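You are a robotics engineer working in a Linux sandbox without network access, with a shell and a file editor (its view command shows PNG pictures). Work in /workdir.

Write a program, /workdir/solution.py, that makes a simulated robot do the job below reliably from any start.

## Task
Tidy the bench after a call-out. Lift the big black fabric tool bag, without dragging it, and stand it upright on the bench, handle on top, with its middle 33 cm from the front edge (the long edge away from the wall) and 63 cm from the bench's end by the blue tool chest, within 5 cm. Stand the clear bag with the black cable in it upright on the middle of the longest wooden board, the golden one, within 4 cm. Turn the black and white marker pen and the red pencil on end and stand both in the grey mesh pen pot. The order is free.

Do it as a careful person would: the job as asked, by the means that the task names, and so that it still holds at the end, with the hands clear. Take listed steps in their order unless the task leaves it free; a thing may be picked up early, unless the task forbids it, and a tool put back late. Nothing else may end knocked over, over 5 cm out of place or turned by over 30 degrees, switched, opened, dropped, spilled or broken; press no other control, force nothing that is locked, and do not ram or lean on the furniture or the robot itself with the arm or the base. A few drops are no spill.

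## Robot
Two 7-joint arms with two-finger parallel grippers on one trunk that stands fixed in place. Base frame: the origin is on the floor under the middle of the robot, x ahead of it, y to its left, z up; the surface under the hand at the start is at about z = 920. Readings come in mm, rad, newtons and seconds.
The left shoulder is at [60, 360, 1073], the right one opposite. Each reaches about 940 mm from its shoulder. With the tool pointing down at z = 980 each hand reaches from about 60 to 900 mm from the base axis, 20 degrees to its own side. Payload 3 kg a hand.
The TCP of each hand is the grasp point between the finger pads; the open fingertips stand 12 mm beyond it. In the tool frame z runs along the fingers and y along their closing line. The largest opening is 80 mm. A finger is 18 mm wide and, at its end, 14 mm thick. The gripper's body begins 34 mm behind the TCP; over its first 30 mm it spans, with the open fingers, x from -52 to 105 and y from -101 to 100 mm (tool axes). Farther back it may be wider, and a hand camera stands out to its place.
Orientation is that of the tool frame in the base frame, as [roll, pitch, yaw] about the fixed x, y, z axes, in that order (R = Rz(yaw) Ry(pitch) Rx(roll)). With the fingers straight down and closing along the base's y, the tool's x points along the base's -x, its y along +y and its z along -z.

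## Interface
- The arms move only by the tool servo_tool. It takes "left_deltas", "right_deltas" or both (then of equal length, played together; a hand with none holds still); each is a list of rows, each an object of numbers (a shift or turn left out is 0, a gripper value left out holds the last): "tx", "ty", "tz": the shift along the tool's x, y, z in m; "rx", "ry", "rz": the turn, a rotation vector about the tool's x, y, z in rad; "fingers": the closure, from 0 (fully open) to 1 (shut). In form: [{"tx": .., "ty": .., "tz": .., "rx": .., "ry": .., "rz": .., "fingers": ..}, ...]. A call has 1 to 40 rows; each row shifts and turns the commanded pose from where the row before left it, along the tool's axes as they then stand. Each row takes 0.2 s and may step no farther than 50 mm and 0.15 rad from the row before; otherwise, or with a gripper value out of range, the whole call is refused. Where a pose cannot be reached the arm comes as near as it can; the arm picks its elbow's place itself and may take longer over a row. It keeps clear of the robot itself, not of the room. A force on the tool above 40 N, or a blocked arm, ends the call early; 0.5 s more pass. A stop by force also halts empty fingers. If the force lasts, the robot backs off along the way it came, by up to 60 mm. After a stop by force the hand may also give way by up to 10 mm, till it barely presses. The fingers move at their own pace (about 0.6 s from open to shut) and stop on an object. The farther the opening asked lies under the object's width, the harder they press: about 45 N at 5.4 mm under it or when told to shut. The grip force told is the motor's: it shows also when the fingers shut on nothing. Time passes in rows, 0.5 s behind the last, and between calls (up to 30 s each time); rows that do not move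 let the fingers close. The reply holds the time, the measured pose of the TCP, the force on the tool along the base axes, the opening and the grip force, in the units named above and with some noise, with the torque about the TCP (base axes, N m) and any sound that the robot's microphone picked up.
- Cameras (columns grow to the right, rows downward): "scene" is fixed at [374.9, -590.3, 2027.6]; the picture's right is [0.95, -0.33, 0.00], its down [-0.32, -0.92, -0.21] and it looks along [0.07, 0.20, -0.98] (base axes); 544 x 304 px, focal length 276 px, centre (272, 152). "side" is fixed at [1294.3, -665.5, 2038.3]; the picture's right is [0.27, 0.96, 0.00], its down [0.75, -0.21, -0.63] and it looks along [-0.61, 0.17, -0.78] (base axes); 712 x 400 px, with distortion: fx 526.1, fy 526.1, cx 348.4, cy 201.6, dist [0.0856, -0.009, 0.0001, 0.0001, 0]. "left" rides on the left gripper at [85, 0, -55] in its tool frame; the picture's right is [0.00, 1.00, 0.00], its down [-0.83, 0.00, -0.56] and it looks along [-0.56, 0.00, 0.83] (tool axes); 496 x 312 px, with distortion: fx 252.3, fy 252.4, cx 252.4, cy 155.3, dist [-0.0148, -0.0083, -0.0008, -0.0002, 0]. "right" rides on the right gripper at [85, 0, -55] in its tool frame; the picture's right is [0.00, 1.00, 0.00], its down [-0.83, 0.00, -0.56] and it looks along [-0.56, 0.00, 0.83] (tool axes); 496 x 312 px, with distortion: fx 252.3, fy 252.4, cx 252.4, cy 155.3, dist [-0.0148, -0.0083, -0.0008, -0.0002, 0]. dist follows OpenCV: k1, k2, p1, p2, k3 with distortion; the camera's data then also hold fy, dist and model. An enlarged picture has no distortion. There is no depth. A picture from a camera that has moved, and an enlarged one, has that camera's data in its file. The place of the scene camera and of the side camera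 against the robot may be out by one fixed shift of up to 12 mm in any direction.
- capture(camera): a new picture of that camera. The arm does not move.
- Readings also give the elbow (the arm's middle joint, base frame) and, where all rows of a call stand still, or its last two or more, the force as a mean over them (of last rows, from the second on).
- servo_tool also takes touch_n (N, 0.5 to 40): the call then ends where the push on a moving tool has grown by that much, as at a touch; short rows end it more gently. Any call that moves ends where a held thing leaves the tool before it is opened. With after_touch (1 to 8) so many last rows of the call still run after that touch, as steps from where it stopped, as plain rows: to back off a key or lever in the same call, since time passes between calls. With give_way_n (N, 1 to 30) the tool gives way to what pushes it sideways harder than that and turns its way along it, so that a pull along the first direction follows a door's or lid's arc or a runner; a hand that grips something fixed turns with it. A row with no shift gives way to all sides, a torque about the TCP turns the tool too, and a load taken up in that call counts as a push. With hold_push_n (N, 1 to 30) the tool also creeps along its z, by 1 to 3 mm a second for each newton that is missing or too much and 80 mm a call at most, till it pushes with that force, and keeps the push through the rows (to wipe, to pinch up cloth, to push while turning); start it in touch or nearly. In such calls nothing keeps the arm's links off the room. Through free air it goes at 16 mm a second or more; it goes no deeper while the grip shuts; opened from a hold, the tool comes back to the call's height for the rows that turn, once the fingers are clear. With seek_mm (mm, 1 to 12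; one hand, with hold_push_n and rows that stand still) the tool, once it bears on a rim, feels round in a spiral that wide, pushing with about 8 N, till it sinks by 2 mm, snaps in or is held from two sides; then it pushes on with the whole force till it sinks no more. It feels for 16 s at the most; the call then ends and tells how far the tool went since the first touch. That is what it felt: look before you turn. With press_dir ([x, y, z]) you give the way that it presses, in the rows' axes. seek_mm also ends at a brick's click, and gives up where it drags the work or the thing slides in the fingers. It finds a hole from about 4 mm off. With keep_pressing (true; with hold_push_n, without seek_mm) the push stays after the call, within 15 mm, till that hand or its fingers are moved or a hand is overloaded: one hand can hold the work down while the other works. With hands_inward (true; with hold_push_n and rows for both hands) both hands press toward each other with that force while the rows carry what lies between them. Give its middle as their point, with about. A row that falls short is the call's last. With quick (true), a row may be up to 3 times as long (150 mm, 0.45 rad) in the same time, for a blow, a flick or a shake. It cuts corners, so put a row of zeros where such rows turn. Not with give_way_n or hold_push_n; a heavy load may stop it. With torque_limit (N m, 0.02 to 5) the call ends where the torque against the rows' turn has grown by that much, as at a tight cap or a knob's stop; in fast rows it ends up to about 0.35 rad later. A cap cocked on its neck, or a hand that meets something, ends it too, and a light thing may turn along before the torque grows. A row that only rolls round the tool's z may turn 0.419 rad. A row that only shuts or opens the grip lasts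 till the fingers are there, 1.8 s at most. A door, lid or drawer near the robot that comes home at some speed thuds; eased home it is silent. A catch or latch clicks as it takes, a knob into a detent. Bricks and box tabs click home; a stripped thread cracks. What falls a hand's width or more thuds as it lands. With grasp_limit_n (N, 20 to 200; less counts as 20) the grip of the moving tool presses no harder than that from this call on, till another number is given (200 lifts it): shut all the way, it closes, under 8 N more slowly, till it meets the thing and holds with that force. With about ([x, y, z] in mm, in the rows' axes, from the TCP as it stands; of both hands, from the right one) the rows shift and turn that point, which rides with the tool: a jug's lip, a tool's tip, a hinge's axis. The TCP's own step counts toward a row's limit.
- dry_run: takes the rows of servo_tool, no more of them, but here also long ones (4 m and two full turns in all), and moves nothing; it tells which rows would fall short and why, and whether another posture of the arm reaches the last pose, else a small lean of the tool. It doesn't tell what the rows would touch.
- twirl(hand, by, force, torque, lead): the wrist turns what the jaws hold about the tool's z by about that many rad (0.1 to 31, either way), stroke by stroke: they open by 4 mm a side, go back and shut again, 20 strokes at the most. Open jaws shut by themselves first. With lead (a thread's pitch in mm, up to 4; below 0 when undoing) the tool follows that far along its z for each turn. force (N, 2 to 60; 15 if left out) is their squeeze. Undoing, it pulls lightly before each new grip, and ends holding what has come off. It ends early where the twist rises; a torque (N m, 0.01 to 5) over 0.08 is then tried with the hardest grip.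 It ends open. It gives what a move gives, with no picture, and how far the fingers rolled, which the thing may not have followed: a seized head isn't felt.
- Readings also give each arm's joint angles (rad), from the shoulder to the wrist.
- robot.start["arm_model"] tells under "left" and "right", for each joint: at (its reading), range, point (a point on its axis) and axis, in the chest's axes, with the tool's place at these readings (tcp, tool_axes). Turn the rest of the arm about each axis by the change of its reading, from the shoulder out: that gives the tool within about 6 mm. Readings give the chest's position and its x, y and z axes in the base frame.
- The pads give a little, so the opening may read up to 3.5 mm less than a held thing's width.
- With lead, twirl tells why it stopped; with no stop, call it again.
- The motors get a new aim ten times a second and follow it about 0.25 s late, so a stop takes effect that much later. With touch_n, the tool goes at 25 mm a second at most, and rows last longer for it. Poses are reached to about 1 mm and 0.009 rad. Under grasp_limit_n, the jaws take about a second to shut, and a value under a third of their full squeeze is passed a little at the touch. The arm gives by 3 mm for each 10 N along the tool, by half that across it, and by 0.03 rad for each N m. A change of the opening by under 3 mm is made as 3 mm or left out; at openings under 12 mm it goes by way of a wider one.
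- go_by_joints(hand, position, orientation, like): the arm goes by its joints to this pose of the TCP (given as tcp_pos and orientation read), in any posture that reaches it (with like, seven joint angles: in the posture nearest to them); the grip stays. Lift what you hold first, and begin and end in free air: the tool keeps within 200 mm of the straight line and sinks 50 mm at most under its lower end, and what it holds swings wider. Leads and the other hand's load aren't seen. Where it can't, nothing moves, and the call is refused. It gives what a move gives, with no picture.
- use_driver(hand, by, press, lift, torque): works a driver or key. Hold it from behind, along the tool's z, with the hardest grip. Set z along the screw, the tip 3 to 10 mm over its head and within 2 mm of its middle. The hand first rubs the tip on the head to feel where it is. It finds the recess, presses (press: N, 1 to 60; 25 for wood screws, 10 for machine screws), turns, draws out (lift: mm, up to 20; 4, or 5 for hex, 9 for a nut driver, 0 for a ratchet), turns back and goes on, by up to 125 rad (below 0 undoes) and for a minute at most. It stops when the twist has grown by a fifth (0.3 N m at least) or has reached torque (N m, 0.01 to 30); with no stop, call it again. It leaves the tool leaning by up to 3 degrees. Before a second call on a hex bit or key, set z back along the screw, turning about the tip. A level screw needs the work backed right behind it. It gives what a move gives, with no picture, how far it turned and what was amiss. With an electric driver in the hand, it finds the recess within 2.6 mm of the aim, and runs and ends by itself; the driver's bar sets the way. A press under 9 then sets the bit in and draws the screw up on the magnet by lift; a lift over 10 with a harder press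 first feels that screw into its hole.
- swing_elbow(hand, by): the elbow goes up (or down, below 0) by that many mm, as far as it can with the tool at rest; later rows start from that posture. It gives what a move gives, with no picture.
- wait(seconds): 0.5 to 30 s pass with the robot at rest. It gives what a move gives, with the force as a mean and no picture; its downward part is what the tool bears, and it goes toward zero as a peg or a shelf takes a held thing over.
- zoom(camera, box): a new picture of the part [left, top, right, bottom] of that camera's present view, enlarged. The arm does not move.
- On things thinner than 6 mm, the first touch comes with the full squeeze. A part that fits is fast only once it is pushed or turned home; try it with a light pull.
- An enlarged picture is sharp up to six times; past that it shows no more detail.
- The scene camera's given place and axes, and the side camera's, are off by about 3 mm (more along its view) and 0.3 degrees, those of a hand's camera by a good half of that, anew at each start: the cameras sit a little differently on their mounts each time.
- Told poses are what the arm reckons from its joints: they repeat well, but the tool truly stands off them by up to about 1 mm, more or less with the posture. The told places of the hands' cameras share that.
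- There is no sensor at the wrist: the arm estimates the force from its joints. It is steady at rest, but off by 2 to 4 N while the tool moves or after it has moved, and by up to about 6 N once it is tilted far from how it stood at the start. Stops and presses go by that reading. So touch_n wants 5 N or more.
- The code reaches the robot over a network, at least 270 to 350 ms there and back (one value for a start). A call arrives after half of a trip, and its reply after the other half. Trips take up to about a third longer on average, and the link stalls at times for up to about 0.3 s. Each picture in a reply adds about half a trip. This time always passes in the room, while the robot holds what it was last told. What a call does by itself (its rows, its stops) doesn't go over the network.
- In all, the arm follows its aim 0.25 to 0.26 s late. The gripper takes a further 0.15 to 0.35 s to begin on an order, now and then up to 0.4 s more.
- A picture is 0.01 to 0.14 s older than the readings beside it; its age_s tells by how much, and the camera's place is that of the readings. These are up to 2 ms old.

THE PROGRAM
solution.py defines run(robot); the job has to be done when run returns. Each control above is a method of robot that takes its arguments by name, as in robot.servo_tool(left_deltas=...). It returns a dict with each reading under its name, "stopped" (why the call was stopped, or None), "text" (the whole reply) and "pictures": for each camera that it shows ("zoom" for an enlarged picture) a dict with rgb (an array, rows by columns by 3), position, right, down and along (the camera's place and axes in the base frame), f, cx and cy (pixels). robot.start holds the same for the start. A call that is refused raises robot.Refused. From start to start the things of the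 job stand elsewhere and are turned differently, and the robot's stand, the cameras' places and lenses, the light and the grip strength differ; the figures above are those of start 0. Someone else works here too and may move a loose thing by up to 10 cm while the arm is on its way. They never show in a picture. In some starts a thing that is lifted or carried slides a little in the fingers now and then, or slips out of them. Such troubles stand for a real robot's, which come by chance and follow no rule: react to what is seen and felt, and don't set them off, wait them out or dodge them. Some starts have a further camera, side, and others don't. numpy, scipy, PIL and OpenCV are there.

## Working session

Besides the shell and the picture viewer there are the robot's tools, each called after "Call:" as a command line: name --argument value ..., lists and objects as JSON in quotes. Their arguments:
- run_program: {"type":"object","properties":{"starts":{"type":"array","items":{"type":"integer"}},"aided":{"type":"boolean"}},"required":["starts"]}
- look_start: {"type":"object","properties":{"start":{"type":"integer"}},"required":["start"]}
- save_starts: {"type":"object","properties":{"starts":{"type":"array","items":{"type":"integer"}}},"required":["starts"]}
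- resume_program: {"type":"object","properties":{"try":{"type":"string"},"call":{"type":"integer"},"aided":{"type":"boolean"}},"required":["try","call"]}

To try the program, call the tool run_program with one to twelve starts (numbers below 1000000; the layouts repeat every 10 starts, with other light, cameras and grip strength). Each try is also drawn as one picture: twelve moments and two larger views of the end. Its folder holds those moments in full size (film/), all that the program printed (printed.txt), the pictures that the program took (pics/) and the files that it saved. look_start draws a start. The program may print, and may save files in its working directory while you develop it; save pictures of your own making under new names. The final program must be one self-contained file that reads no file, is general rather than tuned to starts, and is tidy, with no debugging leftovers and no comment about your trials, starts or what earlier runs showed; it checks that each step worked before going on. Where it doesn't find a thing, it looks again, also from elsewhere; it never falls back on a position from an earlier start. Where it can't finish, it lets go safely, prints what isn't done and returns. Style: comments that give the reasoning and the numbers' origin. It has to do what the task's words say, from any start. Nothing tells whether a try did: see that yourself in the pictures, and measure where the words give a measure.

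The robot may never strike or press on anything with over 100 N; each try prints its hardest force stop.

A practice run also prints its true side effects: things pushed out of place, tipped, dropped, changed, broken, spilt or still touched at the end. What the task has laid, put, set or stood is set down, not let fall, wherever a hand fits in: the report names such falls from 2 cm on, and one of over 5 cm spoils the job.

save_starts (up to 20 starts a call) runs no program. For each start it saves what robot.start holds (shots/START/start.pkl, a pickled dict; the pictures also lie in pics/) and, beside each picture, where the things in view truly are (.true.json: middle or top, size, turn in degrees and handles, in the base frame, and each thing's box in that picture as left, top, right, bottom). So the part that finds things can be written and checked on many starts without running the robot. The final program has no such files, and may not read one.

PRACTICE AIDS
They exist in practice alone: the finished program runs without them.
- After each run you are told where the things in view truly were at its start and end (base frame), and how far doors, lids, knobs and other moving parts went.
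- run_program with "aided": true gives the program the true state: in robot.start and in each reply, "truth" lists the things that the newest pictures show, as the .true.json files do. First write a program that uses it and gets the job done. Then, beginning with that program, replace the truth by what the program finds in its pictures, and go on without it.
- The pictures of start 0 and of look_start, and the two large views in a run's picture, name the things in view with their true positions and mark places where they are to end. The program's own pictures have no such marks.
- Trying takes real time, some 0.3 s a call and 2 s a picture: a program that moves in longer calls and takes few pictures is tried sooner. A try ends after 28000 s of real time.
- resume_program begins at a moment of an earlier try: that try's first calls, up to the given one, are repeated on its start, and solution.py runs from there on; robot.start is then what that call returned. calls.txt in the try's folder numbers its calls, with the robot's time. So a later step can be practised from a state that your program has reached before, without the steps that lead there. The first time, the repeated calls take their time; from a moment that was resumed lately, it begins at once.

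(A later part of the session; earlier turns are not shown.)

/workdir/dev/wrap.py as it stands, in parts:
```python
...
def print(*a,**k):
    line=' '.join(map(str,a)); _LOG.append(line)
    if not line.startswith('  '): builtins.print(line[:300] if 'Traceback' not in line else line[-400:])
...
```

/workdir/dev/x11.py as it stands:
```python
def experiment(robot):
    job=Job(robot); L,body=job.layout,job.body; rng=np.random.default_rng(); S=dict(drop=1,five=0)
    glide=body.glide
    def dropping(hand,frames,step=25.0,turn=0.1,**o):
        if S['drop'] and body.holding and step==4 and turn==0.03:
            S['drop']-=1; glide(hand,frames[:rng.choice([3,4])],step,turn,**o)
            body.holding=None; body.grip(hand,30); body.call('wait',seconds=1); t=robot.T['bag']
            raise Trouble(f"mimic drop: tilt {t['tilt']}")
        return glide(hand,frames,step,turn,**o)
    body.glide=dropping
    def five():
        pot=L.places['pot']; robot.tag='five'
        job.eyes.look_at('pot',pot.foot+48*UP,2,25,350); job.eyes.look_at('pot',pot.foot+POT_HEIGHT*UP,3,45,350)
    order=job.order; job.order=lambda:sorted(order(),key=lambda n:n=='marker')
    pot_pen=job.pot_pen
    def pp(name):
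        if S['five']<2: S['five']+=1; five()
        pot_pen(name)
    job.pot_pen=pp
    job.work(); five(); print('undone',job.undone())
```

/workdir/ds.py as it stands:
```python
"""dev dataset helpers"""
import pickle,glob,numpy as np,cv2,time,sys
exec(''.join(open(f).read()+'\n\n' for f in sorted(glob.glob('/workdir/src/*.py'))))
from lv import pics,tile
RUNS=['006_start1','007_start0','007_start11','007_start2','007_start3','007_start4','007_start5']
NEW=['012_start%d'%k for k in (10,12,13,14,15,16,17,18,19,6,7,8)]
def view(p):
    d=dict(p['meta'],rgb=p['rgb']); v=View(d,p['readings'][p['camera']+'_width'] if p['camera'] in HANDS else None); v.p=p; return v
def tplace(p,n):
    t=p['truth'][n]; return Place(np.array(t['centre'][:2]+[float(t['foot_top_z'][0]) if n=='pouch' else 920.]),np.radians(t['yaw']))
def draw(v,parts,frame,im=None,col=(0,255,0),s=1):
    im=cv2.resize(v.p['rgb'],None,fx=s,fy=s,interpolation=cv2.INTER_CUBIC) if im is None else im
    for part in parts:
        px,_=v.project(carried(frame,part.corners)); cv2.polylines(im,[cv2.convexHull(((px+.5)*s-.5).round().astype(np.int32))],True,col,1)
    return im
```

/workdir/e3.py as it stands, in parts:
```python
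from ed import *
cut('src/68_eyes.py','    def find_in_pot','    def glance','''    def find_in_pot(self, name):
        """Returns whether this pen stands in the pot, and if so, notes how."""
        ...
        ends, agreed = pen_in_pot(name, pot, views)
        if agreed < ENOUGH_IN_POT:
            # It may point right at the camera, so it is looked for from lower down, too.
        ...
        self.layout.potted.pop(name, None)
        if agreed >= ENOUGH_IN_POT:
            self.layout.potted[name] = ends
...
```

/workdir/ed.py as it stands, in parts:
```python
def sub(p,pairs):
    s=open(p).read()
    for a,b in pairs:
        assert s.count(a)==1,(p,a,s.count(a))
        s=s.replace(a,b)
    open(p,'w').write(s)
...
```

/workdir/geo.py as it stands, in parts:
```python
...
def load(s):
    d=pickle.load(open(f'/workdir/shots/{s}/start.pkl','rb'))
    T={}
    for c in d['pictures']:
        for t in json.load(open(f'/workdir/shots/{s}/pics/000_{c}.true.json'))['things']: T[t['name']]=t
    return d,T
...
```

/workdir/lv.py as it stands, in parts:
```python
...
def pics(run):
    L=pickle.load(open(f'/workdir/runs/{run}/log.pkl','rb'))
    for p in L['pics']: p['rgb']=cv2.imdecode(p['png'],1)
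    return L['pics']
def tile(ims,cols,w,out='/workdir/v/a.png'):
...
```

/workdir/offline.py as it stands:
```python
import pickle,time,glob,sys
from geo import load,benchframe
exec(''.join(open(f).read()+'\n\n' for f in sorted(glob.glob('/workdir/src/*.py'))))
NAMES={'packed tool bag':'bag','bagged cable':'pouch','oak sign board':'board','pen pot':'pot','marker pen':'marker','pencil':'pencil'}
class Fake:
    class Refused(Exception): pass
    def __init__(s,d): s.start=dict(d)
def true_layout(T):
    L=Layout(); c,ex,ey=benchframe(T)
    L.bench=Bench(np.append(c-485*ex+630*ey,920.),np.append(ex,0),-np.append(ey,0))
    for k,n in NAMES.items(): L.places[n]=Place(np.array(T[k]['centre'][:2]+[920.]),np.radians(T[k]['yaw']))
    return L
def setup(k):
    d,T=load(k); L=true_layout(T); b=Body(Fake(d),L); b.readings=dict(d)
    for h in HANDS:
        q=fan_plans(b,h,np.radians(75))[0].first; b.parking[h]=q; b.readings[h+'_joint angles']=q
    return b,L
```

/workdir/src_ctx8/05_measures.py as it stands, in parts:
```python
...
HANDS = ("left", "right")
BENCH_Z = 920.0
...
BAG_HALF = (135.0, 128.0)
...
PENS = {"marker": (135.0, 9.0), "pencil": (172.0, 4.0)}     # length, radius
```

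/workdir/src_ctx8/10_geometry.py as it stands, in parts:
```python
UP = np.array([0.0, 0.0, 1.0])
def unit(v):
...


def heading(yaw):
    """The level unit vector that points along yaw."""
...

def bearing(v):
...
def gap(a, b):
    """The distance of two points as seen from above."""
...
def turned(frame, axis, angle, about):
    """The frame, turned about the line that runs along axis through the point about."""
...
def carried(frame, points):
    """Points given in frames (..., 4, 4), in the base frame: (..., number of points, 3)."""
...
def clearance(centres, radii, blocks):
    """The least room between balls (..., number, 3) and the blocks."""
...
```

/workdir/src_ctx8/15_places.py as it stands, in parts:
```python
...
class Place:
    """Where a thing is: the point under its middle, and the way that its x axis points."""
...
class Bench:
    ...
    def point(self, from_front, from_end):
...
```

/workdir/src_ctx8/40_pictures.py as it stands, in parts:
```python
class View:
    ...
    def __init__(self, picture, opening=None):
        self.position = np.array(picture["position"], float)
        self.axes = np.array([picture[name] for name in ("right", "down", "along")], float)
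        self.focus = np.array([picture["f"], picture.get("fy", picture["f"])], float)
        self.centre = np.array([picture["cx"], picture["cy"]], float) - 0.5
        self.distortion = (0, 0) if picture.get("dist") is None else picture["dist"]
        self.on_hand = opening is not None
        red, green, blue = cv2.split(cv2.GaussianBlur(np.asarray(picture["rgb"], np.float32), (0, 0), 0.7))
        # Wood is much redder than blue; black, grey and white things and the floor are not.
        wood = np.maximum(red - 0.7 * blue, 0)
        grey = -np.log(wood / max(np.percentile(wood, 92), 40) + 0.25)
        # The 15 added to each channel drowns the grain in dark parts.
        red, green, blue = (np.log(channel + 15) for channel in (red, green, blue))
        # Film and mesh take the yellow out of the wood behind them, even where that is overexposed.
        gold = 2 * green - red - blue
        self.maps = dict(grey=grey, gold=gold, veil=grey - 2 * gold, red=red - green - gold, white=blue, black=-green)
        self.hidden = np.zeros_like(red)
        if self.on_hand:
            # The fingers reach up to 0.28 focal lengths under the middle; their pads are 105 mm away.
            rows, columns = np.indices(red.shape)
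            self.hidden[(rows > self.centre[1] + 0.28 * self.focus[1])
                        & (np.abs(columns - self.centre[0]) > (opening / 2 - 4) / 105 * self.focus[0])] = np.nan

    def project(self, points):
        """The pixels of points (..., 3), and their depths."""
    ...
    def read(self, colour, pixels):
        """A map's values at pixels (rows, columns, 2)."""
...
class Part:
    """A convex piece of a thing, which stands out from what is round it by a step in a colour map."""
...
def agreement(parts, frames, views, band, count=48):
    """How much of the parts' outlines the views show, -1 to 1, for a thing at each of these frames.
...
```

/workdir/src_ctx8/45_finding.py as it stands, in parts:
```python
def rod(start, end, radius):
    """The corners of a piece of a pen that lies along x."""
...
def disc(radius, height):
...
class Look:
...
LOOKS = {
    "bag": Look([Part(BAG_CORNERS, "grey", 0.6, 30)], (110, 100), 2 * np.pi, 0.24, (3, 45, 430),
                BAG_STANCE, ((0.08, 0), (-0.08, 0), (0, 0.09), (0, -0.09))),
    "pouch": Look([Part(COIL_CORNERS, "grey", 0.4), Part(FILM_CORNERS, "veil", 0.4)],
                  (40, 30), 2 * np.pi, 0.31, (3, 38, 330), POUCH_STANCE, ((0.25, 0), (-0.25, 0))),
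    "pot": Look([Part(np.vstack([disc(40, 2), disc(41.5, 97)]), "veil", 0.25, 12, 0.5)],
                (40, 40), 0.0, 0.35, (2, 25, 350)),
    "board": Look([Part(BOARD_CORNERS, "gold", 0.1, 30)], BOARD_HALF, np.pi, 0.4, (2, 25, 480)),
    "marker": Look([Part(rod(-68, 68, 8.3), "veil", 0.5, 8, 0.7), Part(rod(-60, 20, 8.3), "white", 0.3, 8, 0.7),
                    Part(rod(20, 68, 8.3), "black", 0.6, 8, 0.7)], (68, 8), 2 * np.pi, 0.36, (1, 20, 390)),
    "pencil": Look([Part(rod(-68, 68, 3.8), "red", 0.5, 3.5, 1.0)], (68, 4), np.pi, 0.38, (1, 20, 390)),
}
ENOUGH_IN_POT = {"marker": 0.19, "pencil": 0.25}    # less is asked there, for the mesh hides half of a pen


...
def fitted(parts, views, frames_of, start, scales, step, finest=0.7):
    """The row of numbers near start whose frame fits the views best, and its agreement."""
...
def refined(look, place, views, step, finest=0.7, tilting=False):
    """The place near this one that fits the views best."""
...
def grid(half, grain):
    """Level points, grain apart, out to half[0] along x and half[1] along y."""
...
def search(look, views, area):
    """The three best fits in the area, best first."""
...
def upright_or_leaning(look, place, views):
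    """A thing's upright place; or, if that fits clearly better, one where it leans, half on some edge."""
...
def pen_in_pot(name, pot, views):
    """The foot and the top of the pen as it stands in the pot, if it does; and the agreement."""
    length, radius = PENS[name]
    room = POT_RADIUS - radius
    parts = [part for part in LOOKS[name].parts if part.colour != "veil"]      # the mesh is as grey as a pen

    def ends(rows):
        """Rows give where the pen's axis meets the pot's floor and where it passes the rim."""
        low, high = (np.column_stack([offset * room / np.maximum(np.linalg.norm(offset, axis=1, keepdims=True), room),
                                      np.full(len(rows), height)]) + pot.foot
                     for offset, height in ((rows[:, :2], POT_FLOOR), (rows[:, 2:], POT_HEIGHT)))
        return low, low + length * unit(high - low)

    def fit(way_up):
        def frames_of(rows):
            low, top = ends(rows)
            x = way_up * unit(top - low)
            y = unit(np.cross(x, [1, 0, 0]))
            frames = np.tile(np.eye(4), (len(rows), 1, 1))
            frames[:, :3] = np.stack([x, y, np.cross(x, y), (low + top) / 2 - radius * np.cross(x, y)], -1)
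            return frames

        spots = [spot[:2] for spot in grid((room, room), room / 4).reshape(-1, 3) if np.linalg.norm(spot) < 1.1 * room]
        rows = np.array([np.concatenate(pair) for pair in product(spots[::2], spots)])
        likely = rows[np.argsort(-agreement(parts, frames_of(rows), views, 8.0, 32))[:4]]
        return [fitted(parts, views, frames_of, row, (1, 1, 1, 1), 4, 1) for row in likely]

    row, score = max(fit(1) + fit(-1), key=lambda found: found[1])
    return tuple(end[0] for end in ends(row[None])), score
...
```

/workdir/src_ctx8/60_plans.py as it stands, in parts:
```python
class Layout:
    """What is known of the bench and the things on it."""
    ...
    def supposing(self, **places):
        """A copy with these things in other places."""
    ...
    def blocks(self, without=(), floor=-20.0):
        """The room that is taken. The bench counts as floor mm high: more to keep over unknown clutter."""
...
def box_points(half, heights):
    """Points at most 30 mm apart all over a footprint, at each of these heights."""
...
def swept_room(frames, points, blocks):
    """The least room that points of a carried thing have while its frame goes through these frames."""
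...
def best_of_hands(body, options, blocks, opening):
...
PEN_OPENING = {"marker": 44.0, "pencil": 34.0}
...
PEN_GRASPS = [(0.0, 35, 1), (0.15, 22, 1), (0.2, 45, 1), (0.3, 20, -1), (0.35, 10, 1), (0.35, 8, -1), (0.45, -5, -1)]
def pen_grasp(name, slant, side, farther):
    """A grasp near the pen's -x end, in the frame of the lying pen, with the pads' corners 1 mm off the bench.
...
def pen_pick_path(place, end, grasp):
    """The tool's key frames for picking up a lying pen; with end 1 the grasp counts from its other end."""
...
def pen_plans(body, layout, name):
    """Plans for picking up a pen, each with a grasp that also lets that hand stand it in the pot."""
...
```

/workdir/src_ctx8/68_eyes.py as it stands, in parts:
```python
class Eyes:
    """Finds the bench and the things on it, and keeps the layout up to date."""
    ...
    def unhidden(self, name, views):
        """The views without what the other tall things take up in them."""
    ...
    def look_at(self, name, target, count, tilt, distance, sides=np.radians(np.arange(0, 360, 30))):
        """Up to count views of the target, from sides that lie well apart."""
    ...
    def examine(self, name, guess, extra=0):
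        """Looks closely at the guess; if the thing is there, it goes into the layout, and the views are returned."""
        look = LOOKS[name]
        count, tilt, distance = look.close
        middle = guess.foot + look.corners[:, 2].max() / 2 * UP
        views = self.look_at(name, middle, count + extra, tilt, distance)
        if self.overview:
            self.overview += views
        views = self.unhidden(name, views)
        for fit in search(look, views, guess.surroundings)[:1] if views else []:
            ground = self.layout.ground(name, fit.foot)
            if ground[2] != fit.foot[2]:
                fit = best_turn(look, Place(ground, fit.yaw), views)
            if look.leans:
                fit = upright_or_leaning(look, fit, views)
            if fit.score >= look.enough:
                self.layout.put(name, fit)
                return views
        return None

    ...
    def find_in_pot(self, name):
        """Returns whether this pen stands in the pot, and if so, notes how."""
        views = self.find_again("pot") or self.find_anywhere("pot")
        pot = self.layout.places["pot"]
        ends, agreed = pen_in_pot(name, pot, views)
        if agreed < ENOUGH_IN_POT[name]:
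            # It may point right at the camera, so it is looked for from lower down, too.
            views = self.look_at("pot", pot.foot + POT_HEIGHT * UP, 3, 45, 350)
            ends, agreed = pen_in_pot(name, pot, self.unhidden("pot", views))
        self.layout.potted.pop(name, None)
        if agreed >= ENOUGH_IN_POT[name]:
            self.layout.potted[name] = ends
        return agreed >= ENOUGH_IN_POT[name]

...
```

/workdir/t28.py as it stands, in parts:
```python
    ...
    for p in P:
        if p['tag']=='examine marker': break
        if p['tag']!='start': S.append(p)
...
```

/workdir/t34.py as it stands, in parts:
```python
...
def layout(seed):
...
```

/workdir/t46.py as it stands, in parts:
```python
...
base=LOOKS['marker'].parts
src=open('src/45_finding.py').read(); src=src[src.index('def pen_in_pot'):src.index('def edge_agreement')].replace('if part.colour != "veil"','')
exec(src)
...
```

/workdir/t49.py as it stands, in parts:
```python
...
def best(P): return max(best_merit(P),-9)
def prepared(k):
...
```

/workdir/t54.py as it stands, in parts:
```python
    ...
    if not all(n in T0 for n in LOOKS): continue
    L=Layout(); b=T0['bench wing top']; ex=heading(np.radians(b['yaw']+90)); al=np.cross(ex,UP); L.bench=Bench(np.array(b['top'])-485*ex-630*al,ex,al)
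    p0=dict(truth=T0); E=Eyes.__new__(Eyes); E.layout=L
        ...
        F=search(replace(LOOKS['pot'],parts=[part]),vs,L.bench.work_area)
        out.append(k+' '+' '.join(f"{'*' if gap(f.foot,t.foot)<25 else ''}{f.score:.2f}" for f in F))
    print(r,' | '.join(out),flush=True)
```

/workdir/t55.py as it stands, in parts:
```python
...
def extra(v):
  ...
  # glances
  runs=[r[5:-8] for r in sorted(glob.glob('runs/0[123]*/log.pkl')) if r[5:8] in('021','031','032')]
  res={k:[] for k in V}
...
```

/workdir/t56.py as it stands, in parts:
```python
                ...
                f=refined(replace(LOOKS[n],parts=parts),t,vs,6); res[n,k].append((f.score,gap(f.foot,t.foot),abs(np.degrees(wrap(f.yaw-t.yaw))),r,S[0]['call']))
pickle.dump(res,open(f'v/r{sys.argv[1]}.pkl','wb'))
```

```bash
cd /workdir; cat > t57.py <<'E'
from t55 import *
runs=[r[5:-8] for r in sorted(glob.glob('runs/0[123]*/log.pkl')) if r[5:8] in('017','021','031','032')]
mp=LOOKS['marker'].parts
VV={'now':mp,'mix.3':[replace(mp[0],colour='mix',step=.3),*mp[1:]]}
for r in runs[int(sys.argv[1])::2]:
    A=pics(r); P=[p for p in A if p['tag']=='survey' and p['call']<30]; T0=[p for p in A if p['call']<60][-1]['truth']
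    if not all(n in T0 for n in LOOKS): continue
    L=Layout(); b=T0['bench wing top']; ex=heading(np.radians(b['yaw']+90)); al=np.cross(ex,UP); L.bench=Bench(np.array(b['top'])-485*ex-630*al,ex,al)
    p0=dict(truth=T0); E=Eyes.__new__(Eyes); E.layout=L
    for n in('bag','pouch','pot'): L.places[n]=tplace(p0,n)
    P+=[p for p in A if p['tag'].startswith('examine') and p['call']<50 and p['tag']!='examine marker' and p['camera'] in HANDS]
    vs=E.unhidden('marker',[extra(view(p)) for p in P]); t=tplace(p0,'marker'); out=[]
    # false fits in single close views that were aimed at other things
    for k,parts in VV.items():
        look=replace(LOOKS['marker'],parts=parts)
        F=search(look,vs,L.bench.work_area); worst=0
        for v in vs[-6::2]:
            aim=v.position+v.axes[2]*(920-v.position[2])/v.axes[2][2]
            worst=max([worst]+[f.score for f in search(look,[v],Place(aim).surroundings) if gap(f.foot,t.foot)>80])
        out.append(k+' '+' '.join(f"{'*' if gap(f.foot,t.foot)<25 else ''}{f.score:.2f}" for f in F[:2])+f' single {worst:.2f}')
    print(r,' | '.join(out),flush=True)
E
(OMP_NUM_THREADS=1 timeout 540 python t57.py 0 > o1.txt &) ; OMP_NUM_THREADS=1 timeout 540 python t57.py 1 > o2.txt; sleep 15; cat o1.txt o2.txt | sort | cut -c5-
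```

```text
start14 now *0.50 0.18 single 0.12 | mix.3 *0.55 0.23 single 0.11
start21 now *0.54 0.23 single 0.25 | mix.3 *0.58 0.24 single 0.09
start22 now *0.55 0.22 single 0.26 | mix.3 *0.62 0.26 single 0.25
start25 now *0.52 0.28 single 0.37 | mix.3 *0.61 0.32 single 0.33
start28 now *0.55 0.20 single 0.12 | mix.3 *0.64 0.20 single 0.09
start3 now *0.43 0.18 single 0.27 | mix.3 *0.51 0.16 single 0.14
start30 now *0.53 0.22 single 0.08 | mix.3 *0.59 0.19 single 0.07
start33 now 0.42 0.18 single 0.10 | mix.3 0.49 0.24 single 0.09
start4 now *0.56 0.19 single 0.12 | mix.3 *0.62 0.25 single 0.10
start6 now *0.48 0.17 single 0.20 | mix.3 *0.56 0.16 single 0.07
start7 now *0.51 0.20 single 0.29 | mix.3 *0.58 0.19 single 0.28
start9 now *0.45 0.19 single 0.20 | mix.3 *0.48 0.25 single 0.08
start14 now *0.49 0.18 single 0.12 | mix.3 *0.53 0.24 single 0.10
start27 now *0.55 0.17 single 0.18 | mix.3 *0.59 0.21 single 0.11
start33 now 0.42 0.18 single 0.09 | mix.3 0.50 0.22 single 0.08
start40 now *0.55 0.24 single 0.11 | mix.3 *0.62 0.21 single 0.08
start41 now *0.52 0.21 single 0.26 | mix.3 *0.54 0.28 single 0.06
start42 now *0.57 0.26 single 0.24 | mix.3 *0.67 0.32 single 0.23
start46 now *0.46 0.22 single 0.07 | mix.3 *0.55 0.14 single 0.08
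start49 now *0.47 0.20 single 0.18 | mix.3 *0.53 0.26 single 0.07
```

```bash
cd /workdir; python - <<'E'
from ed import sub
sub('src/40_pictures.py',[('''        # Film and mesh take the yellow out of the wood behind them, even where that is overexposed.
        gold = 2 * green - red - blue
        self.maps = dict(grey=grey, gold=gold, veil=grey - 2 * gold, red=red - green - gold, white=blue, black=-green)
''','''        # Film takes the yellow out of the wood behind it, even where that is overexposed.
        # Mesh and pens are cooler in hue than any wood, the bench's dark strip included.
        gold, cool = 2 * green - red - blue, 2 * blue - red - green
        self.maps = dict(grey=grey, gold=gold, veil=grey - 2 * gold, cool=cool, red=red - green - gold,
                         white=blue, black=-green)
''')])
sub('src/45_finding.py',[('''disc(41.5, 97)]), "veil", 0.25, 12, 0.5)],
                (40, 40), 0.0, 0.35,''','''disc(41.5, 97)]), "cool", 0.2, 12, 0.5)],
                (40, 40), 0.0, 0.4,'''),('rod(-68, 68, 8.3), "veil", 0.5,','rod(-68, 68, 8.3), "cool", 0.3,'),('(68, 8), 2 * np.pi, 0.36,','(68, 8), 2 * np.pi, 0.38,'),('part.colour != "veil"','part.colour != "cool"')])
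E
cat > t58.py <<'E'
from ds import *
for r,a,b in(('032_start60',250,260),('032_start65',262,273)):
    P=[p for p in pics(r) if a<=p['call']<=b and p['camera'] in HANDS and p['tag'].startswith('examine')]
    E=Eyes.__new__(Eyes); E.layout=L=Layout()
    for o in('bag','pouch','pot'): L.places[o]=tplace(P[-1],o)
    vs=E.unhidden('pencil',[view(p) for p in P]); area=L.places['pot'].surroundings
    for S in([0],[1],[2],[0,2],[1,2],[0,1]):
        print(r,S,[round(f.score,2) for f in search(LOOKS['pencil'],[vs[i] for i in S],area)][:1],round(pen_in_pot('pencil',L.places['pot'],[view(P[i]) for i in S])[1],2))
A=pics('021_start33'); print([(p['call'],p['truth']['marker']['centre']) for p in A if 'marker' in p['truth']][:40:6])
E
OMP_NUM_THREADS=1 python t58.py; grep -h "marker" runs/021_start33/full.txt | head -3
```

```text
032_start60 [0] [0.45] 0.75
032_start60 [1] [0.45] 0.76
032_start60 [2] [0.46] 0.77
032_start60 [0, 2] [0.26] 0.82
032_start60 [1, 2] [0.59] 0.86
032_start60 [0, 1] [0.25] 0.82
032_start65 [0] [0.42] 0.76
032_start65 [1] [0.43] 0.76
032_start65 [2] [0.45] 0.75
032_start65 [0, 2] [0.28] 0.78
032_start65 [1, 2] [0.24] 0.83
032_start65 [0, 1] [0.32] 0.79
[(0, [379.0, 126.0, 929.0]), (6, [379.0, 126.0, 929.0]), (21, [379.0, 126.0, 929.0]), (37, [379.0, 126.0, 929.0]), (53, [379.0, 126.0, 929.0]), (96, [379.0, 126.0, 929.0]), (128, [379.0, 126.0, 929.0])]
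  c51 examine marker guess[-40,3,-180° s0.41] -> ok [-2,-1,-1° s0.47] n=1
  LOW 3 marker out 0.06 pencil out 0.01
  c147 begin marker right 35.0 merit 0.95 t=326
```

```bash
cd /workdir; for r in 021_start5 031_start59 031_start55 031_start51 032_start66; do echo $r; grep -E "pen_in_pot marker|examine marker|no way" runs/$r/full.txt | cut -c1-90 | tail -n +2 | head -12; done; cat t46.py | head -30
```

```text
021_start5
  pen_in_pot marker s0.30 err [-5.  3.  1.] true off 18
  pen_in_pot marker s0.15 err [-3. -1. -1.] true off 16
  pen_in_pot marker s0.21 err [-10.  -0.  -0.] true off 16
031_start59
  ! refused go_by_joints it found no way there; nothing moved {'hand': 'left', 'position':
  ! refused go_by_joints it found no way there; nothing moved {'hand': 'left', 'position':
  ! refused go_by_joints it found no way there; nothing moved {'hand': 'left', 'position':
  c187 examine marker guess[80,-3,-4° s0.46] -> ok [-2,6,-1° s0.52] n=1
  pen_in_pot marker s0.41 err [-9. -3. -0.] true off 16
  pen_in_pot marker s0.17 err [-18.  17.  -7.] true off 17
  pen_in_pot marker s0.15 err [-17.  17.  -7.] true off 17
  c310 examine marker guess[219,-1060,131° s0.23] -> NO [229,-1060,136° s0.20] n=0
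  c312 examine marker guess[249,-784,135° s0.13] -> NO [415,-804,125° s0.17] n=0
  c314 examine marker guess[370,-857,-142° s0.12] -> NO [339,-718,-51° s0.22] n=0
  c341 examine marker guess[226,-1058,136° s0.24] -> NO [233,-1064,139° s0.22] n=0
  c347 examine marker guess[-515,-20,-114° s0.16] -> NO [-588,-91,59° s0.18] n=0
031_start55
  pen_in_pot marker s0.31 err [-8.  1.  1.] true off 21
  pen_in_pot marker s0.16 err [-10.  -8.  -0.] true off 18
  pen_in_pot marker s0.25 err [-2. -1. -2.] true off 18
031_start51
  c153 examine marker guess[20,-24,151° s1.00] -> NO [101,-36,-40° s0.01] n=0
  c158 examine marker guess[20,-24,151° s1.00] -> NO [104,-40,-39° s0.02] n=0
  c176 examine marker guess[-577,-533,-114° s0.17] -> NO [-674,-492,12° s0.18] n=0
  c178 examine marker guess[-798,-759,109° s0.13] -> ok [-808,-635,69° s0.32] n=1
Trouble: no way to handle the marker was found
  c251 examine marker guess[-861,-561,64° s0.32] -> NO [-861,-566,71° s0.23] n=0
  c253 examine marker guess[-861,-561,64° s0.32] -> NO [-860,-563,69° s0.23] n=0
  c274 examine marker guess[-624,-478,-114° s0.17] -> NO [-729,-431,7° s0.16] n=0
  c276 examine marker guess[-880,-606,-83° s0.17] -> NO [-864,-573,68° s0.26] n=0
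  c282 examine marker guess[-201,508,176° s0.14] -> NO [-291,555,-8° s0.20] n=0
  c307 examine marker guess[-873,-610,-96° s0.34] -> NO [-862,-570,69° s0.26] n=0
  c315 examine marker guess[-309,556,-40° s0.17] -> NO [-324,557,163° s0.15] n=0
032_start66
Trouble: no way to handle the marker was found
  c250 examine marker guess[-3,-1,-2° s0.46] -> ok [0,2,-0° s0.56] n=1
  pen_in_pot marker s0.38 err [ 2.  0. -1.] true off 18
  pen_in_pot marker s0.17 err [-21.   8.  -2.] true off 18
  pen_in_pot marker s0.27 err [-0.  0. -1.] true off 18
"""marker in pot variants"""
from ds import *
base=LOOKS['marker'].parts
src=open('src/45_finding.py').read(); src=src[src.index('def pen_in_pot'):src.index('def edge_agreement')].replace('if part.colour != "veil"','')
exec(src)
W,B=base[1:]
VAR={'plugv':[W,B,Part(rod(-68,-64,8.3),'veil',0.5,8,1.0)],'plugg':[W,B,Part(rod(-68,-64,8.3),'grey',0.4,8,1.0)],'only':[Part(rod(-68,-64,8.3),'veil',0.5,8,1.0)],'Wv':[W,Part(rod(-68,-64,8.3),'veil',0.5,8,1.0)]}
res={}
cv2.setNumThreads(1); runs=[f'runs/{r}/log.pkl' for r in '031_start59 031_start55 021_start5 019_start5 019_start14 020_start9 021_start42 021_start46 031_start58 031_start52 031_start57 031_start50'.split()][int(sys.argv[1])::2]
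for r in runs:
    L=pickle.load(open(r,'rb')); P=L['pics']; groups=[]
    for i,p in enumerate(P):
        if p['tag']=='examine pot' and p['camera'] in HANDS:
            if groups and groups[-1][-1][0]==i-1 and len(groups[-1])<2: groups[-1].append((i,p))
            else: groups.append([(i,p)])
    for g in groups:
        if len(g)<2: continue
        ps=[dict(p,rgb=cv2.imdecode(p['png'],1)) for _,p in g]; T=ps[-1]['truth']; pot=tplace(ps[-1],'pot'); vs=[view(p) for p in ps]
        inside={n:gap(T[n]['centre'],pot.foot)<35 and T[n]['centre'][2]<1010 for n in PENS}
        for k,parts in VAR.items():
            LOOKS['marker'].parts=parts; e,s=pen_in_pot('marker',pot,vs)
            res.setdefault((k,bool(inside['marker'])),[]).append((round(s,2),int(np.linalg.norm((e[0]+e[1])/2-T['marker']['centre']))))
for k,v in sorted(res.items()): print(k,len(v),[a for a,b in sorted(v)[::1 if k[1] else -1][:10]],'err',np.percentile([b for a,b in v],[50,90,100]) if k[1] else '')
```

```bash
cd /workdir; cat > t59.py <<'E'
from ds import *
ims=[]
for r,lo,hi in(('031_start59',255,300),):
  for p in pics(r):
    if lo<p['call']<hi and p['tag']=='examine pot' and p['camera'] in HANDS:
        v=view(p); c=v.project(tplace(p,'pot').foot+70*UP)[0].astype(int); print(p['call'],c)
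        ims.append(cv2.resize(p['rgb'][max(c[1]-70,0):c[1]+70,c[0]-70:c[0]+70],(210,210),interpolation=cv2.INTER_CUBIC))
cv2.imwrite('v/a.png',np.hstack(ims[-5:])[...,::-1])
E
python t59.py; grep -n "five" dev/x11.py; grep -n "c2[5-9][0-9]\|pen_in" runs/031_start59/full.txt | cut -c1-80 | tail -12
```

```text
282 [251 161]
284 [250 160]
286 [252 139]
288 [252 139]
291 [250 139]
2:    job=Job(robot); L,body=job.layout,job.body; rng=np.random.default_rng(); S=dict(drop=1,five=0)
11:    def five():
12:        pot=L.places['pot']; robot.tag='five'
17:        if S['five']<2: S['five']+=1; five()
20:    job.work(); five(); print('undone',job.undone())
49:  pen_in_pot marker s0.41 err [-9. -3. -0.] true off 16
60:  c253 examine pot guess[-0,-0,0° s0.74] -> ok [-1,-0,0° s0.81] n=2
61:  pen_in_pot pencil s0.59 err [-8.  8.  6.] true off 19
62:  c263 examine bag guess[0,-0,1° s0.39] -> ok [-1,2,1° s0.37] n=3
63:  c269 examine board guess[1,-2,-0° s0.58] -> ok [-0,1,-0° s0.61] n=2
64:  c280 examine pouch guess[2,0,2° s0.51] -> ok [2,-2,-1° s0.53] n=3
65:  c284 examine pot guess[-1,-0,0° s0.81] -> ok [2,-0,0° s0.84] n=2
66:  pen_in_pot marker s0.17 err [-18.  17.  -7.] true off 17
67:  pen_in_pot marker s0.15 err [-17.  17.  -7.] true off 17
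77:  pen_in_pot marker s0.18 err [-16.  15.  -7.] true off 14
78:  pen_in_pot marker s0.28 err [-7. -0.  1.] true off 14
80:  pen_in_pot pencil s0.52 err [-2. -0.  0.] true off 18
```

View /workdir/v/a.png

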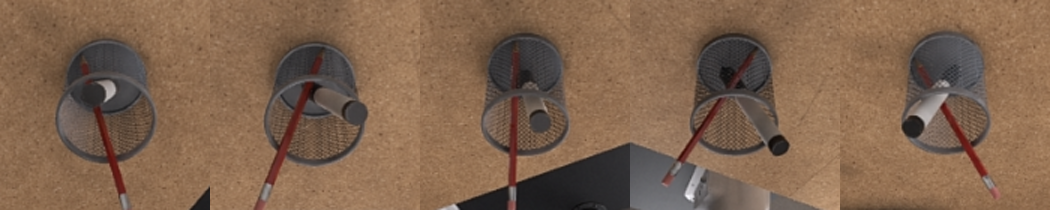

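```bash
cd /workdir; cat > t60.py <<'E'
"""marker in pot variants"""
from ds import *
base=LOOKS['marker'].parts
src=open('src/45_finding.py').read(); src=src[src.index('def pen_in_pot'):src.index('def edge_agreement')].replace('if part.colour != "cool"','')
exec(src)
W,B=base[1:]
plug=Part(rod(-68,-63,8.0),'black',0.4,6,1.0)
VAR={'now':[W,B],'plug':[W,B,plug],'plugB':[B,plug],'W.15':[replace(W,step=.15),replace(B,step=.3),plug]}
res={}
cv2.setNumThreads(1); runs=[f'runs/{r}/log.pkl' for r in '031_start59 031_start55 021_start5 019_start5 032_start66 020_start9 032_start60 032_start61 031_start58 032_start62 032_start57 032_start64 032_start65 032_start68'.split()][int(sys.argv[1])::2]
for r in runs:
    L=pickle.load(open(r,'rb')); P=L['pics']; groups=[]
    for i,p in enumerate(P):
        if p['tag']=='examine pot' and p['camera'] in HANDS:
            if groups and groups[-1][-1][0]==i-1 and len(groups[-1])<2: groups[-1].append((i,p))
            else: groups.append([(i,p)])
    for g in groups[:6]:
        if len(g)<2: continue
        ps=[dict(p,rgb=cv2.imdecode(p['png'],1)) for _,p in g]; T=ps[-1]['truth']; pot=tplace(ps[-1],'pot'); vs=[view(p) for p in ps]
        if max(np.abs(v.project(pot.foot+50*UP)[0]-v.centre).max() for v in vs)>60: continue
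        inside={n:gap(T[n]['centre'],pot.foot)<35 and T[n]['centre'][2]<1010 for n in PENS}
        for k,parts in VAR.items():
            LOOKS['marker'].parts=parts; e,s=pen_in_pot('marker',pot,vs)
            res.setdefault((k,bool(inside['marker'])),[]).append((round(s,2),int(np.linalg.norm((e[0]+e[1])/2-T['marker']['centre']))))
    pickle.dump(res,open(f'v/r{sys.argv[1]}.pkl','wb'))
E
(OMP_NUM_THREADS=1 timeout 540 python t60.py 0 &) ; OMP_NUM_THREADS=1 timeout 540 python t60.py 1; sleep 20; cat > t61.py <<'E'
import pickle,numpy as np
a,b=(pickle.load(open(f'/workdir/v/r{i}.pkl','rb')) for i in (0,1))
for k in sorted(a):
    v=a[k]+b.get(k,[]); print(k,len(v),[s for s,e in sorted(v)[::1 if k[1] else -1][:10]],'err',np.percentile([e for s,e in v],[50,90,100]) if k[1] else '')
E
python t61.py
```

```text
('W.15', False) 30 [0.18, 0.16, 0.15, 0.14, 0.14, 0.14, 0.14, 0.13, 0.11, 0.11] err 
('W.15', True) 51 [0.14, 0.16, 0.16, 0.16, 0.17, 0.19, 0.2, 0.2, 0.2, 0.21] err [ 6. 10. 29.]
('now', False) 30 [0.19, 0.17, 0.17, 0.14, 0.14, 0.14, 0.14, 0.13, 0.13, 0.12] err 
('now', True) 51 [0.15, 0.15, 0.15, 0.16, 0.16, 0.17, 0.17, 0.17, 0.17, 0.18] err [ 5. 19. 36.]
('plug', False) 30 [0.14, 0.14, 0.11, 0.1, 0.1, 0.1, 0.1, 0.1, 0.1, 0.09] err 
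('plug', True) 51 [0.1, 0.1, 0.1, 0.13, 0.14, 0.14, 0.16, 0.16, 0.16, 0.17] err [ 5. 10. 24.]
('plugB', False) 30 [0.3, 0.26, 0.21, 0.2, 0.19, 0.19, 0.17, 0.17, 0.16, 0.16] err 
('plugB', True) 51 [0.22, 0.24, 0.24, 0.25, 0.26, 0.27, 0.29, 0.29, 0.32, 0.33] err [ 7. 15. 29.]
```

```bash
cd /workdir; cat > t62.py <<'E'
"""marker in pot: top end only"""
from ds import *
base=LOOKS['marker'].parts
src=open('src/45_finding.py').read(); src=src[src.index('def pen_in_pot'):src.index('def edge_agreement')].replace('''    parts = [part for part in LOOKS[name].parts if part.colour != "cool"]''','').replace("    def fit(way_up):\n","    def fit(way_up):\n        parts=PARTS[way_up]\n")
exec(src)
W,B=base[1:]
def tops(L,step,ev): return {1:[Part(rod(35,68,8.3),'black',step,6,ev)],-1:[Part(rod(-68,-68+L,8.0),'black',step,6,ev)]}
VAR={'a':tops(8,.5,1.0),'b':tops(8,.8,1.0),'c':tops(12,.5,0.7)}
res={}
cv2.setNumThreads(1); runs=[f'runs/{r}/log.pkl' for r in '031_start59 031_start55 021_start5 019_start5 032_start66 020_start9 032_start60 032_start61 031_start58 032_start62 032_start57 032_start64 032_start65 032_start68'.split()][int(sys.argv[1])::2]
for r in runs:
    L=pickle.load(open(r,'rb')); P=L['pics']; groups=[]
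    for i,p in enumerate(P):
        if p['tag']=='examine pot' and p['camera'] in HANDS:
            if groups and groups[-1][-1][0]==i-1 and len(groups[-1])<2: groups[-1].append((i,p))
            else: groups.append([(i,p)])
    for g in groups[:6]:
        if len(g)<2: continue
        ps=[dict(p,rgb=cv2.imdecode(p['png'],1)) for _,p in g]; T=ps[-1]['truth']; pot=tplace(ps[-1],'pot'); vs=[view(p) for p in ps]
        if max(np.abs(v.project(pot.foot+50*UP)[0]-v.centre).max() for v in vs)>60: continue
        inside={n:gap(T[n]['centre'],pot.foot)<35 and T[n]['centre'][2]<1010 for n in PENS}
        for k,PARTS in VAR.items():
            e,s=pen_in_pot('marker',pot,vs)
            res.setdefault((k,bool(inside['marker'])),[]).append((round(s,2),int(np.linalg.norm((e[0]+e[1])/2-T['marker']['centre']))))
    pickle.dump(res,open(f'v/r{sys.argv[1]}.pkl','wb'))
E
(OMP_NUM_THREADS=1 timeout 540 python t62.py 0 &) ; OMP_NUM_THREADS=1 timeout 540 python t62.py 1; sleep 20; python t61.py
```

```text
('a', False) 30 [0.36, 0.29, 0.27, 0.21, 0.21, 0.21, 0.21, 0.2, 0.19, 0.18] err 
('a', True) 51 [0.34, 0.37, 0.38, 0.39, 0.42, 0.42, 0.42, 0.42, 0.42, 0.43] err [10. 16. 22.]
('b', False) 30 [0.25, 0.19, 0.18, 0.16, 0.16, 0.14, 0.14, 0.14, 0.13, 0.11] err 
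('b', True) 51 [0.23, 0.28, 0.29, 0.29, 0.3, 0.3, 0.31, 0.31, 0.32, 0.32] err [11. 15. 22.]
('c', False) 30 [0.33, 0.33, 0.28, 0.24, 0.24, 0.23, 0.22, 0.21, 0.2, 0.2] err 
('c', True) 51 [0.32, 0.35, 0.39, 0.4, 0.41, 0.41, 0.42, 0.43, 0.44, 0.45] err [ 9. 18. 29.]
```

```bash
cd /workdir; sed -i 's/white=blue, black=-green)/white=blue, black=-red)/' src/40_pictures.py; python - <<'E'
s=open('/workdir/t62.py').read()
s=s.replace("VAR={'a':tops(8,.5,1.0),'b':tops(8,.8,1.0),'c':tops(12,.5,0.7)}","VAR={'a':tops(8,.5,1.0),'e':tops(10,.6,1.0),'aC':{k:v+[Part(rod(-68,-38,8.3) if k<0 else rod(38,68,8.3),'cool',.2,8,1.0)] for k,v in tops(8,.5,1.0).items()}}")
open('/workdir/t62.py','w').write(s)
E
(OMP_NUM_THREADS=1 timeout 540 python t62.py 0 &) ; OMP_NUM_THREADS=1 timeout 540 python t62.py 1; sleep 20; python t61.py
```

```text
('a', False) 30 [0.34, 0.3, 0.25, 0.25, 0.23, 0.22, 0.21, 0.21, 0.18, 0.18] err 
('a', True) 51 [0.38, 0.4, 0.42, 0.42, 0.43, 0.44, 0.45, 0.5, 0.53, 0.54] err [ 9. 16. 19.]
('aC', False) 30 [0.32, 0.3, 0.29, 0.29, 0.28, 0.28, 0.26, 0.25, 0.24, 0.24] err 
('aC', True) 51 [0.35, 0.36, 0.37, 0.39, 0.4, 0.41, 0.41, 0.41, 0.43, 0.43] err [ 7. 14. 18.]
('e', False) 30 [0.29, 0.27, 0.22, 0.21, 0.2, 0.19, 0.18, 0.17, 0.16, 0.15] err 
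('e', True) 51 [0.36, 0.38, 0.38, 0.39, 0.4, 0.41, 0.43, 0.44, 0.44, 0.47] err [10. 16. 19.]
```

```bash
cd /workdir; python - <<'E'
import re
s=open('/workdir/t62.py').read()
s=re.sub(r"VAR=\{.*\n","T=tops(10,.6,1.0); Wc={1:Part(rod(-60,20,8.3),'white',.3,8,.7),-1:Part(rod(-58,-20,8.3),'white',.3,8,.7)}\nVAR={'ttW':{k:v+v+[W] for k,v in T.items()},'tW':{k:v+[Wc[k]] for k,v in T.items()},'ttB':{1:T[1]+T[1]+[W],-1:T[-1]+T[-1]+[B]}}\n",s)
open('/workdir/t62.py','w').write(s)
E
(OMP_NUM_THREADS=1 timeout 540 python t62.py 0 &) ; OMP_NUM_THREADS=1 timeout 540 python t62.py 1; sleep 20; python t61.py
```

```text
('tW', False) 30 [0.19, 0.16, 0.16, 0.14, 0.14, 0.14, 0.14, 0.14, 0.14, 0.13] err 
('tW', True) 51 [0.21, 0.22, 0.24, 0.24, 0.25, 0.25, 0.26, 0.26, 0.26, 0.26] err [ 8. 15. 17.]
('ttB', False) 30 [0.2, 0.19, 0.17, 0.17, 0.15, 0.14, 0.14, 0.13, 0.13, 0.11] err 
('ttB', True) 51 [0.29, 0.3, 0.3, 0.32, 0.32, 0.33, 0.33, 0.33, 0.35, 0.36] err [ 8. 15. 17.]
('ttW', False) 30 [0.19, 0.16, 0.16, 0.14, 0.13, 0.13, 0.13, 0.12, 0.12, 0.12] err 
('ttW', True) 51 [0.27, 0.28, 0.29, 0.3, 0.31, 0.32, 0.32, 0.32, 0.33, 0.35] err [ 6. 14. 16.]
```

```bash
cd /workdir; python - <<'E'
from ed import sub
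sub('src/45_finding.py',[('''ENOUGH_IN_POT = {"marker": 0.19, "pencil": 0.25}    # less is asked there, for the mesh hides half of a pen
''','''# What shows of a pen in the pot, for each way up, with x upward. The mesh hides half of it, and the
# marker's barrel may be in shade; so its black top, which is the cap or the plug, counts double.
LOOKS_IN_POT = {
    "marker": [2 * [Part(rod(top, 68, 8.3), "black", 0.6, 6, 1.0)] + [Part(rod(*barrel, 8.3), "white", 0.3, 8, 0.7)]
               for top, barrel in ((35, (-60, 20)), (58, (-20, 60)))],
    "pencil": [LOOKS["pencil"].parts],
}
ENOUGH_IN_POT = 0.235       # midway between the least that a pen gives and the most that the pot alone does
'''),
('''    parts = [part for part in LOOKS[name].parts if part.colour != "cool"]      # the mesh is as grey as a pen
''',''),
('''    def fit(way_up):
        def frames_of(rows):
            low, top = ends(rows)
            x = way_up * unit(top - low)
            y = unit(np.cross(x, [1, 0, 0]))
            frames = np.tile(np.eye(4), (len(rows), 1, 1))
            frames[:, :3] = np.stack([x, y, np.cross(x, y), (low + top) / 2 - radius * np.cross(x, y)], -1)
            return frames

        spots = [spot[:2] for spot in grid((room, room), room / 4).reshape(-1, 3) if np.linalg.norm(spot) < 1.1 * room]
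        rows = np.array([np.concatenate(pair) for pair in product(spots[::2], spots)])
        likely = rows[np.argsort(-agreement(parts, frames_of(rows), views, 8.0, 32))[:4]]
        return [fitted(parts, views, frames_of, row, (1, 1, 1, 1), 4, 1) for row in likely]

    row, score = max(fit(1) + fit(-1), key=lambda found: found[1])
''','''    def frames_of(rows):
        low, top = ends(rows)
        x = unit(top - low)
        y = unit(np.cross(x, [1, 0, 0]))
        frames = np.tile(np.eye(4), (len(rows), 1, 1))
        frames[:, :3] = np.stack([x, y, np.cross(x, y), (low + top) / 2 - radius * np.cross(x, y)], -1)
        return frames

    spots = [spot[:2] for spot in grid((room, room), room / 4).reshape(-1, 3) if np.linalg.norm(spot) < 1.1 * room]
    rows = np.array([np.concatenate(pair) for pair in product(spots[::2], spots)])
    fits = [fitted(parts, views, frames_of, row, (1, 1, 1, 1), 4, 1) for parts in LOOKS_IN_POT[name]
            for row in rows[np.argsort(-agreement(parts, frames_of(rows), views, 8.0, 32))[:4]]]
    row, score = max(fits, key=lambda found: found[1])
''')])
sub('src/68_eyes.py',[('''        views = self.look_at(name, middle, count + extra, tilt, distance)
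        if self.overview:
            self.overview += views
        views = self.unhidden(name, views)
''','''        whole = self.look_at(name, middle, count + extra, tilt, distance)
        if self.overview:
            self.overview += whole
        views, pot = self.unhidden(name, whole), self.layout.places.get("pot")
'''),('''                fit = upright_or_leaning(look, fit, views)
''','''                fit = upright_or_leaning(look, fit, views)
            # From one side, a pen that stands in the pot looks much like one that lies beside it.
            if name in PENS and pot and gap(fit.foot, pot.foot) < 200 and pen_in_pot(name, pot, whole)[1] > fit.score:
                break
'''),('if agreed < ENOUGH_IN_POT[name]:','if agreed < ENOUGH_IN_POT:'),('if agreed >= ENOUGH_IN_POT[name]:','if agreed >= ENOUGH_IN_POT:'),('return agreed >= ENOUGH_IN_POT[name]','return name in self.layout.potted')])
E
cat > t63.py <<'E'
"""lying pens: own score against the in-pot score; and five-view sets"""
from ds import *
cv2.setNumThreads(1)
runs=[r[5:-8] for r in sorted(glob.glob('runs/0[123]*/log.pkl')) if r[5:8] in('021','031','032')]
res={}
for r in runs[int(sys.argv[1])::2]:
    A=[p for p in pics(r) if p['camera'] in HANDS]
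    for n in PENS:
        for p in [p for p in A if p['tag']=='examine '+n and n in p['truth'] and p['truth'][n].get('tilt',0)<3][:2]:
            t,pot=tplace(p,n),tplace(p,'pot'); v=view(p)
            if np.abs(v.project(t.foot)[0]-v.centre).max()>70: continue
            E=Eyes.__new__(Eyes); E.layout=L=Layout()
            for o in('bag','pouch','pot'): L.places[o]=tplace(p,o)
            f=refined(LOOKS[n],t,E.unhidden(n,[v]),4); res.setdefault((n+' lying',True),[]).append((round(f.score,2),gap(f.foot,t.foot)))
            if gap(t.foot,pot.foot)<200: res.setdefault((n+' as potted',False),[]).append((round(pen_in_pot(n,pot,[v])[1],2),0))
    F=[p for p in A if p['tag']=='five']
    for i in range(0,len(F)-4,5):
        ps=F[i:i+5]; T=ps[-1]['truth']; pot=tplace(ps[-1],'pot'); vs=[view(p) for p in ps]
        for n in PENS:
            inside=gap(T[n]['centre'],pot.foot)<35 and T[n]['centre'][2]<1010
            for k,S in(('top',vs[:2]),('low',vs[2:])):
                e,s=pen_in_pot(n,pot,S); res.setdefault((n+' '+k,bool(inside)),[]).append((round(s,2),int(np.linalg.norm((e[0]+e[1])/2-T[n]['centre']))))
    pickle.dump(res,open(f'v/r{sys.argv[1]}.pkl','wb'))
E
(OMP_NUM_THREADS=1 timeout 540 python t63.py 0 &) ; OMP_NUM_THREADS=1 timeout 540 python t63.py 1; sleep 20; python t61.py
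```

```text
('marker as potted', False) 25 [0.14, 0.12, 0.12, 0.12, 0.12, 0.12, 0.11, 0.1, 0.1, 0.1] err 
('marker low', False) 16 [0.1, 0.1, 0.09, 0.09, 0.09, 0.08, 0.08, 0.07, 0.07, 0.06] err 
('marker low', True) 8 [0.39, 0.41, 0.44, 0.46, 0.47, 0.5, 0.54, 0.56] err [ 3.  11.3 12. ]
('marker lying', True) 31 [0.51, 0.51, 0.52, 0.56, 0.56, 0.57, 0.57, 0.57, 0.58, 0.58] err [2.5        3.90512484 6.96419414]
('marker top', False) 16 [0.14, 0.14, 0.13, 0.12, 0.12, 0.11, 0.11, 0.09, 0.08, 0.08] err 
('marker top', True) 8 [0.29, 0.49, 0.5, 0.52, 0.57, 0.57, 0.64, 0.66] err [ 3.5 11.2 14. ]
('pencil as potted', False) 9 [0.09, 0.06, 0.06, 0.06, 0.05, 0.04, 0.04, 0.04, 0.02] err 
('pencil low', False) 12 [0.11, 0.04, 0.02, 0.02, 0.02, 0.02, 0.01, 0.01, 0.01, 0.01] err 
('pencil low', True) 12 [0.31, 0.39, 0.52, 0.52, 0.56, 0.59, 0.63, 0.69, 0.69, 0.71] err [1. 2. 4.]
('pencil lying', True) 32 [0.56, 0.57, 0.6, 0.61, 0.63, 0.68, 0.69, 0.69, 0.7, 0.7] err [5.36169991 6.31056563 7.01783442]
('pencil top', False) 12 [0.19, 0.05, 0.05, 0.03, 0.02, 0.02, 0.02, 0.02, 0.02, 0.02] err 
('pencil top', True) 12 [0.39, 0.5, 0.51, 0.56, 0.69, 0.7, 0.73, 0.74, 0.79, 0.79] err [3. 4. 4.]
```

```bash
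cd /workdir; cat > t64.py <<'E'
from t49 import *
def squared(place,end,grasp,twist):
    pivot=pen_pick_path(place,end,grasp)[1][:3,3]
    return Place(turned(place.frame,UP,twist,pivot)[:3,3],place.yaw+twist)
def test(b,L,n):
    lying=L.places[n]; others=[x for x in L.blocks(without=[n]) if x.top>BENCH_Z]; outline=box_points((PENS[n][0]/2,PENS[n][1]),[0])
    for tw in np.radians([0,20,-20,30,-30,40,-40]):
        opts=[]
        for end,(cost,slant,side),far in product((0,1),PEN_GRASPS,(0,25)):
            g=pen_grasp(n,np.radians(slant),side,far); sq=squared(lying,end,g,tw)
            if swept_room([lying.frame,sq.frame],outline,others)>3: opts.append((cost,pen_pick_path(sq,end,g),(end,slant,side,far)))
        P=best_of_hands(b,lambda h:opts,L.blocks(without=[n],floor=-22),PEN_OPENING[n])
        print(round(np.degrees(tw)),len(opts),P and (round(P[0].merit,2),P[0].hand,P[0].detail))
b,L=prepared(1); print(L.places['bag'].foot)
L.places['pencil']=Place(np.array([350.,459,920]),np.radians(71)); test(b,L,'pencil')
b,L=prepared(1); home=L.places['pencil']; L.places['pencil']=Place(home.foot+85*heading(np.radians(30)+bearing(L.bench.inward)),home.yaw); test(b,L,'pencil')
E
OMP_NUM_THREADS=1 python t64.py
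```

```text
[549. 464. 920.]
0 28 []
20 28 []
-20 21 (np.float64(0.35), 'right', (0, 35, 1, 25))
30 28 []
-30 14 []
40 21 []
-40 14 []
0 28 []
20 28 []
-20 7 []
30 21 []
-30 7 []
40 14 []
-40 0 []
```

```bash
cd /workdir; cat > t65.py <<'E'
from t49 import *
def test(b,L,n):
    bag=L.places['bag']; B=L.bench; others=[x for x in L.blocks(without=['bag']) if x.top>BENCH_Z]
    print('nobag',best(pen_plans(b,L.supposing(bag=Place(B.point(2000,0))),n)))
    for d in (335,300,250):
        out=[]
        for a in (630,700,760,820,880):
            p=Place(B.point(d,a),bag.yaw); room=float(clearance(carried(p.frame,box_points(BAG_HALF,[0])),0.,others))
            out.append(f"{room:4.0f}/{best(pen_plans(b,L.supposing(bag=p),n)):4.1f}" if room>0 else '    .    ')
        print(d,*out)
b,L=prepared(1)
L.places['pencil']=Place(np.array([350.,459,920]),np.radians(71)); test(b,L,'pencil')
b,L=prepared(1); home=L.places['pencil']; L.places['pencil']=Place(home.foot+85*heading(np.radians(30)+bearing(L.bench.inward)),home.yaw); test(b,L,'pencil')
E
OMP_NUM_THREADS=1 python t65.py
```

```text
nobag 0.9814856703380402
335   33/ 0.5   22/ 0.5   22/ 0.5   17/ 1.0     .    
300   26/-9.0   26/-9.0   41/ 0.4   17/ 1.0     .    
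250     .         .         .       14/ 1.0     .    
nobag 0.9816985386692543
335   33/-9.0   22/-9.0   22/ 0.6   17/ 1.0     .    
300    4/-9.0    4/-9.0   19/ 0.1   17/ 1.0     .    
250     .         .         .         .         .    
```

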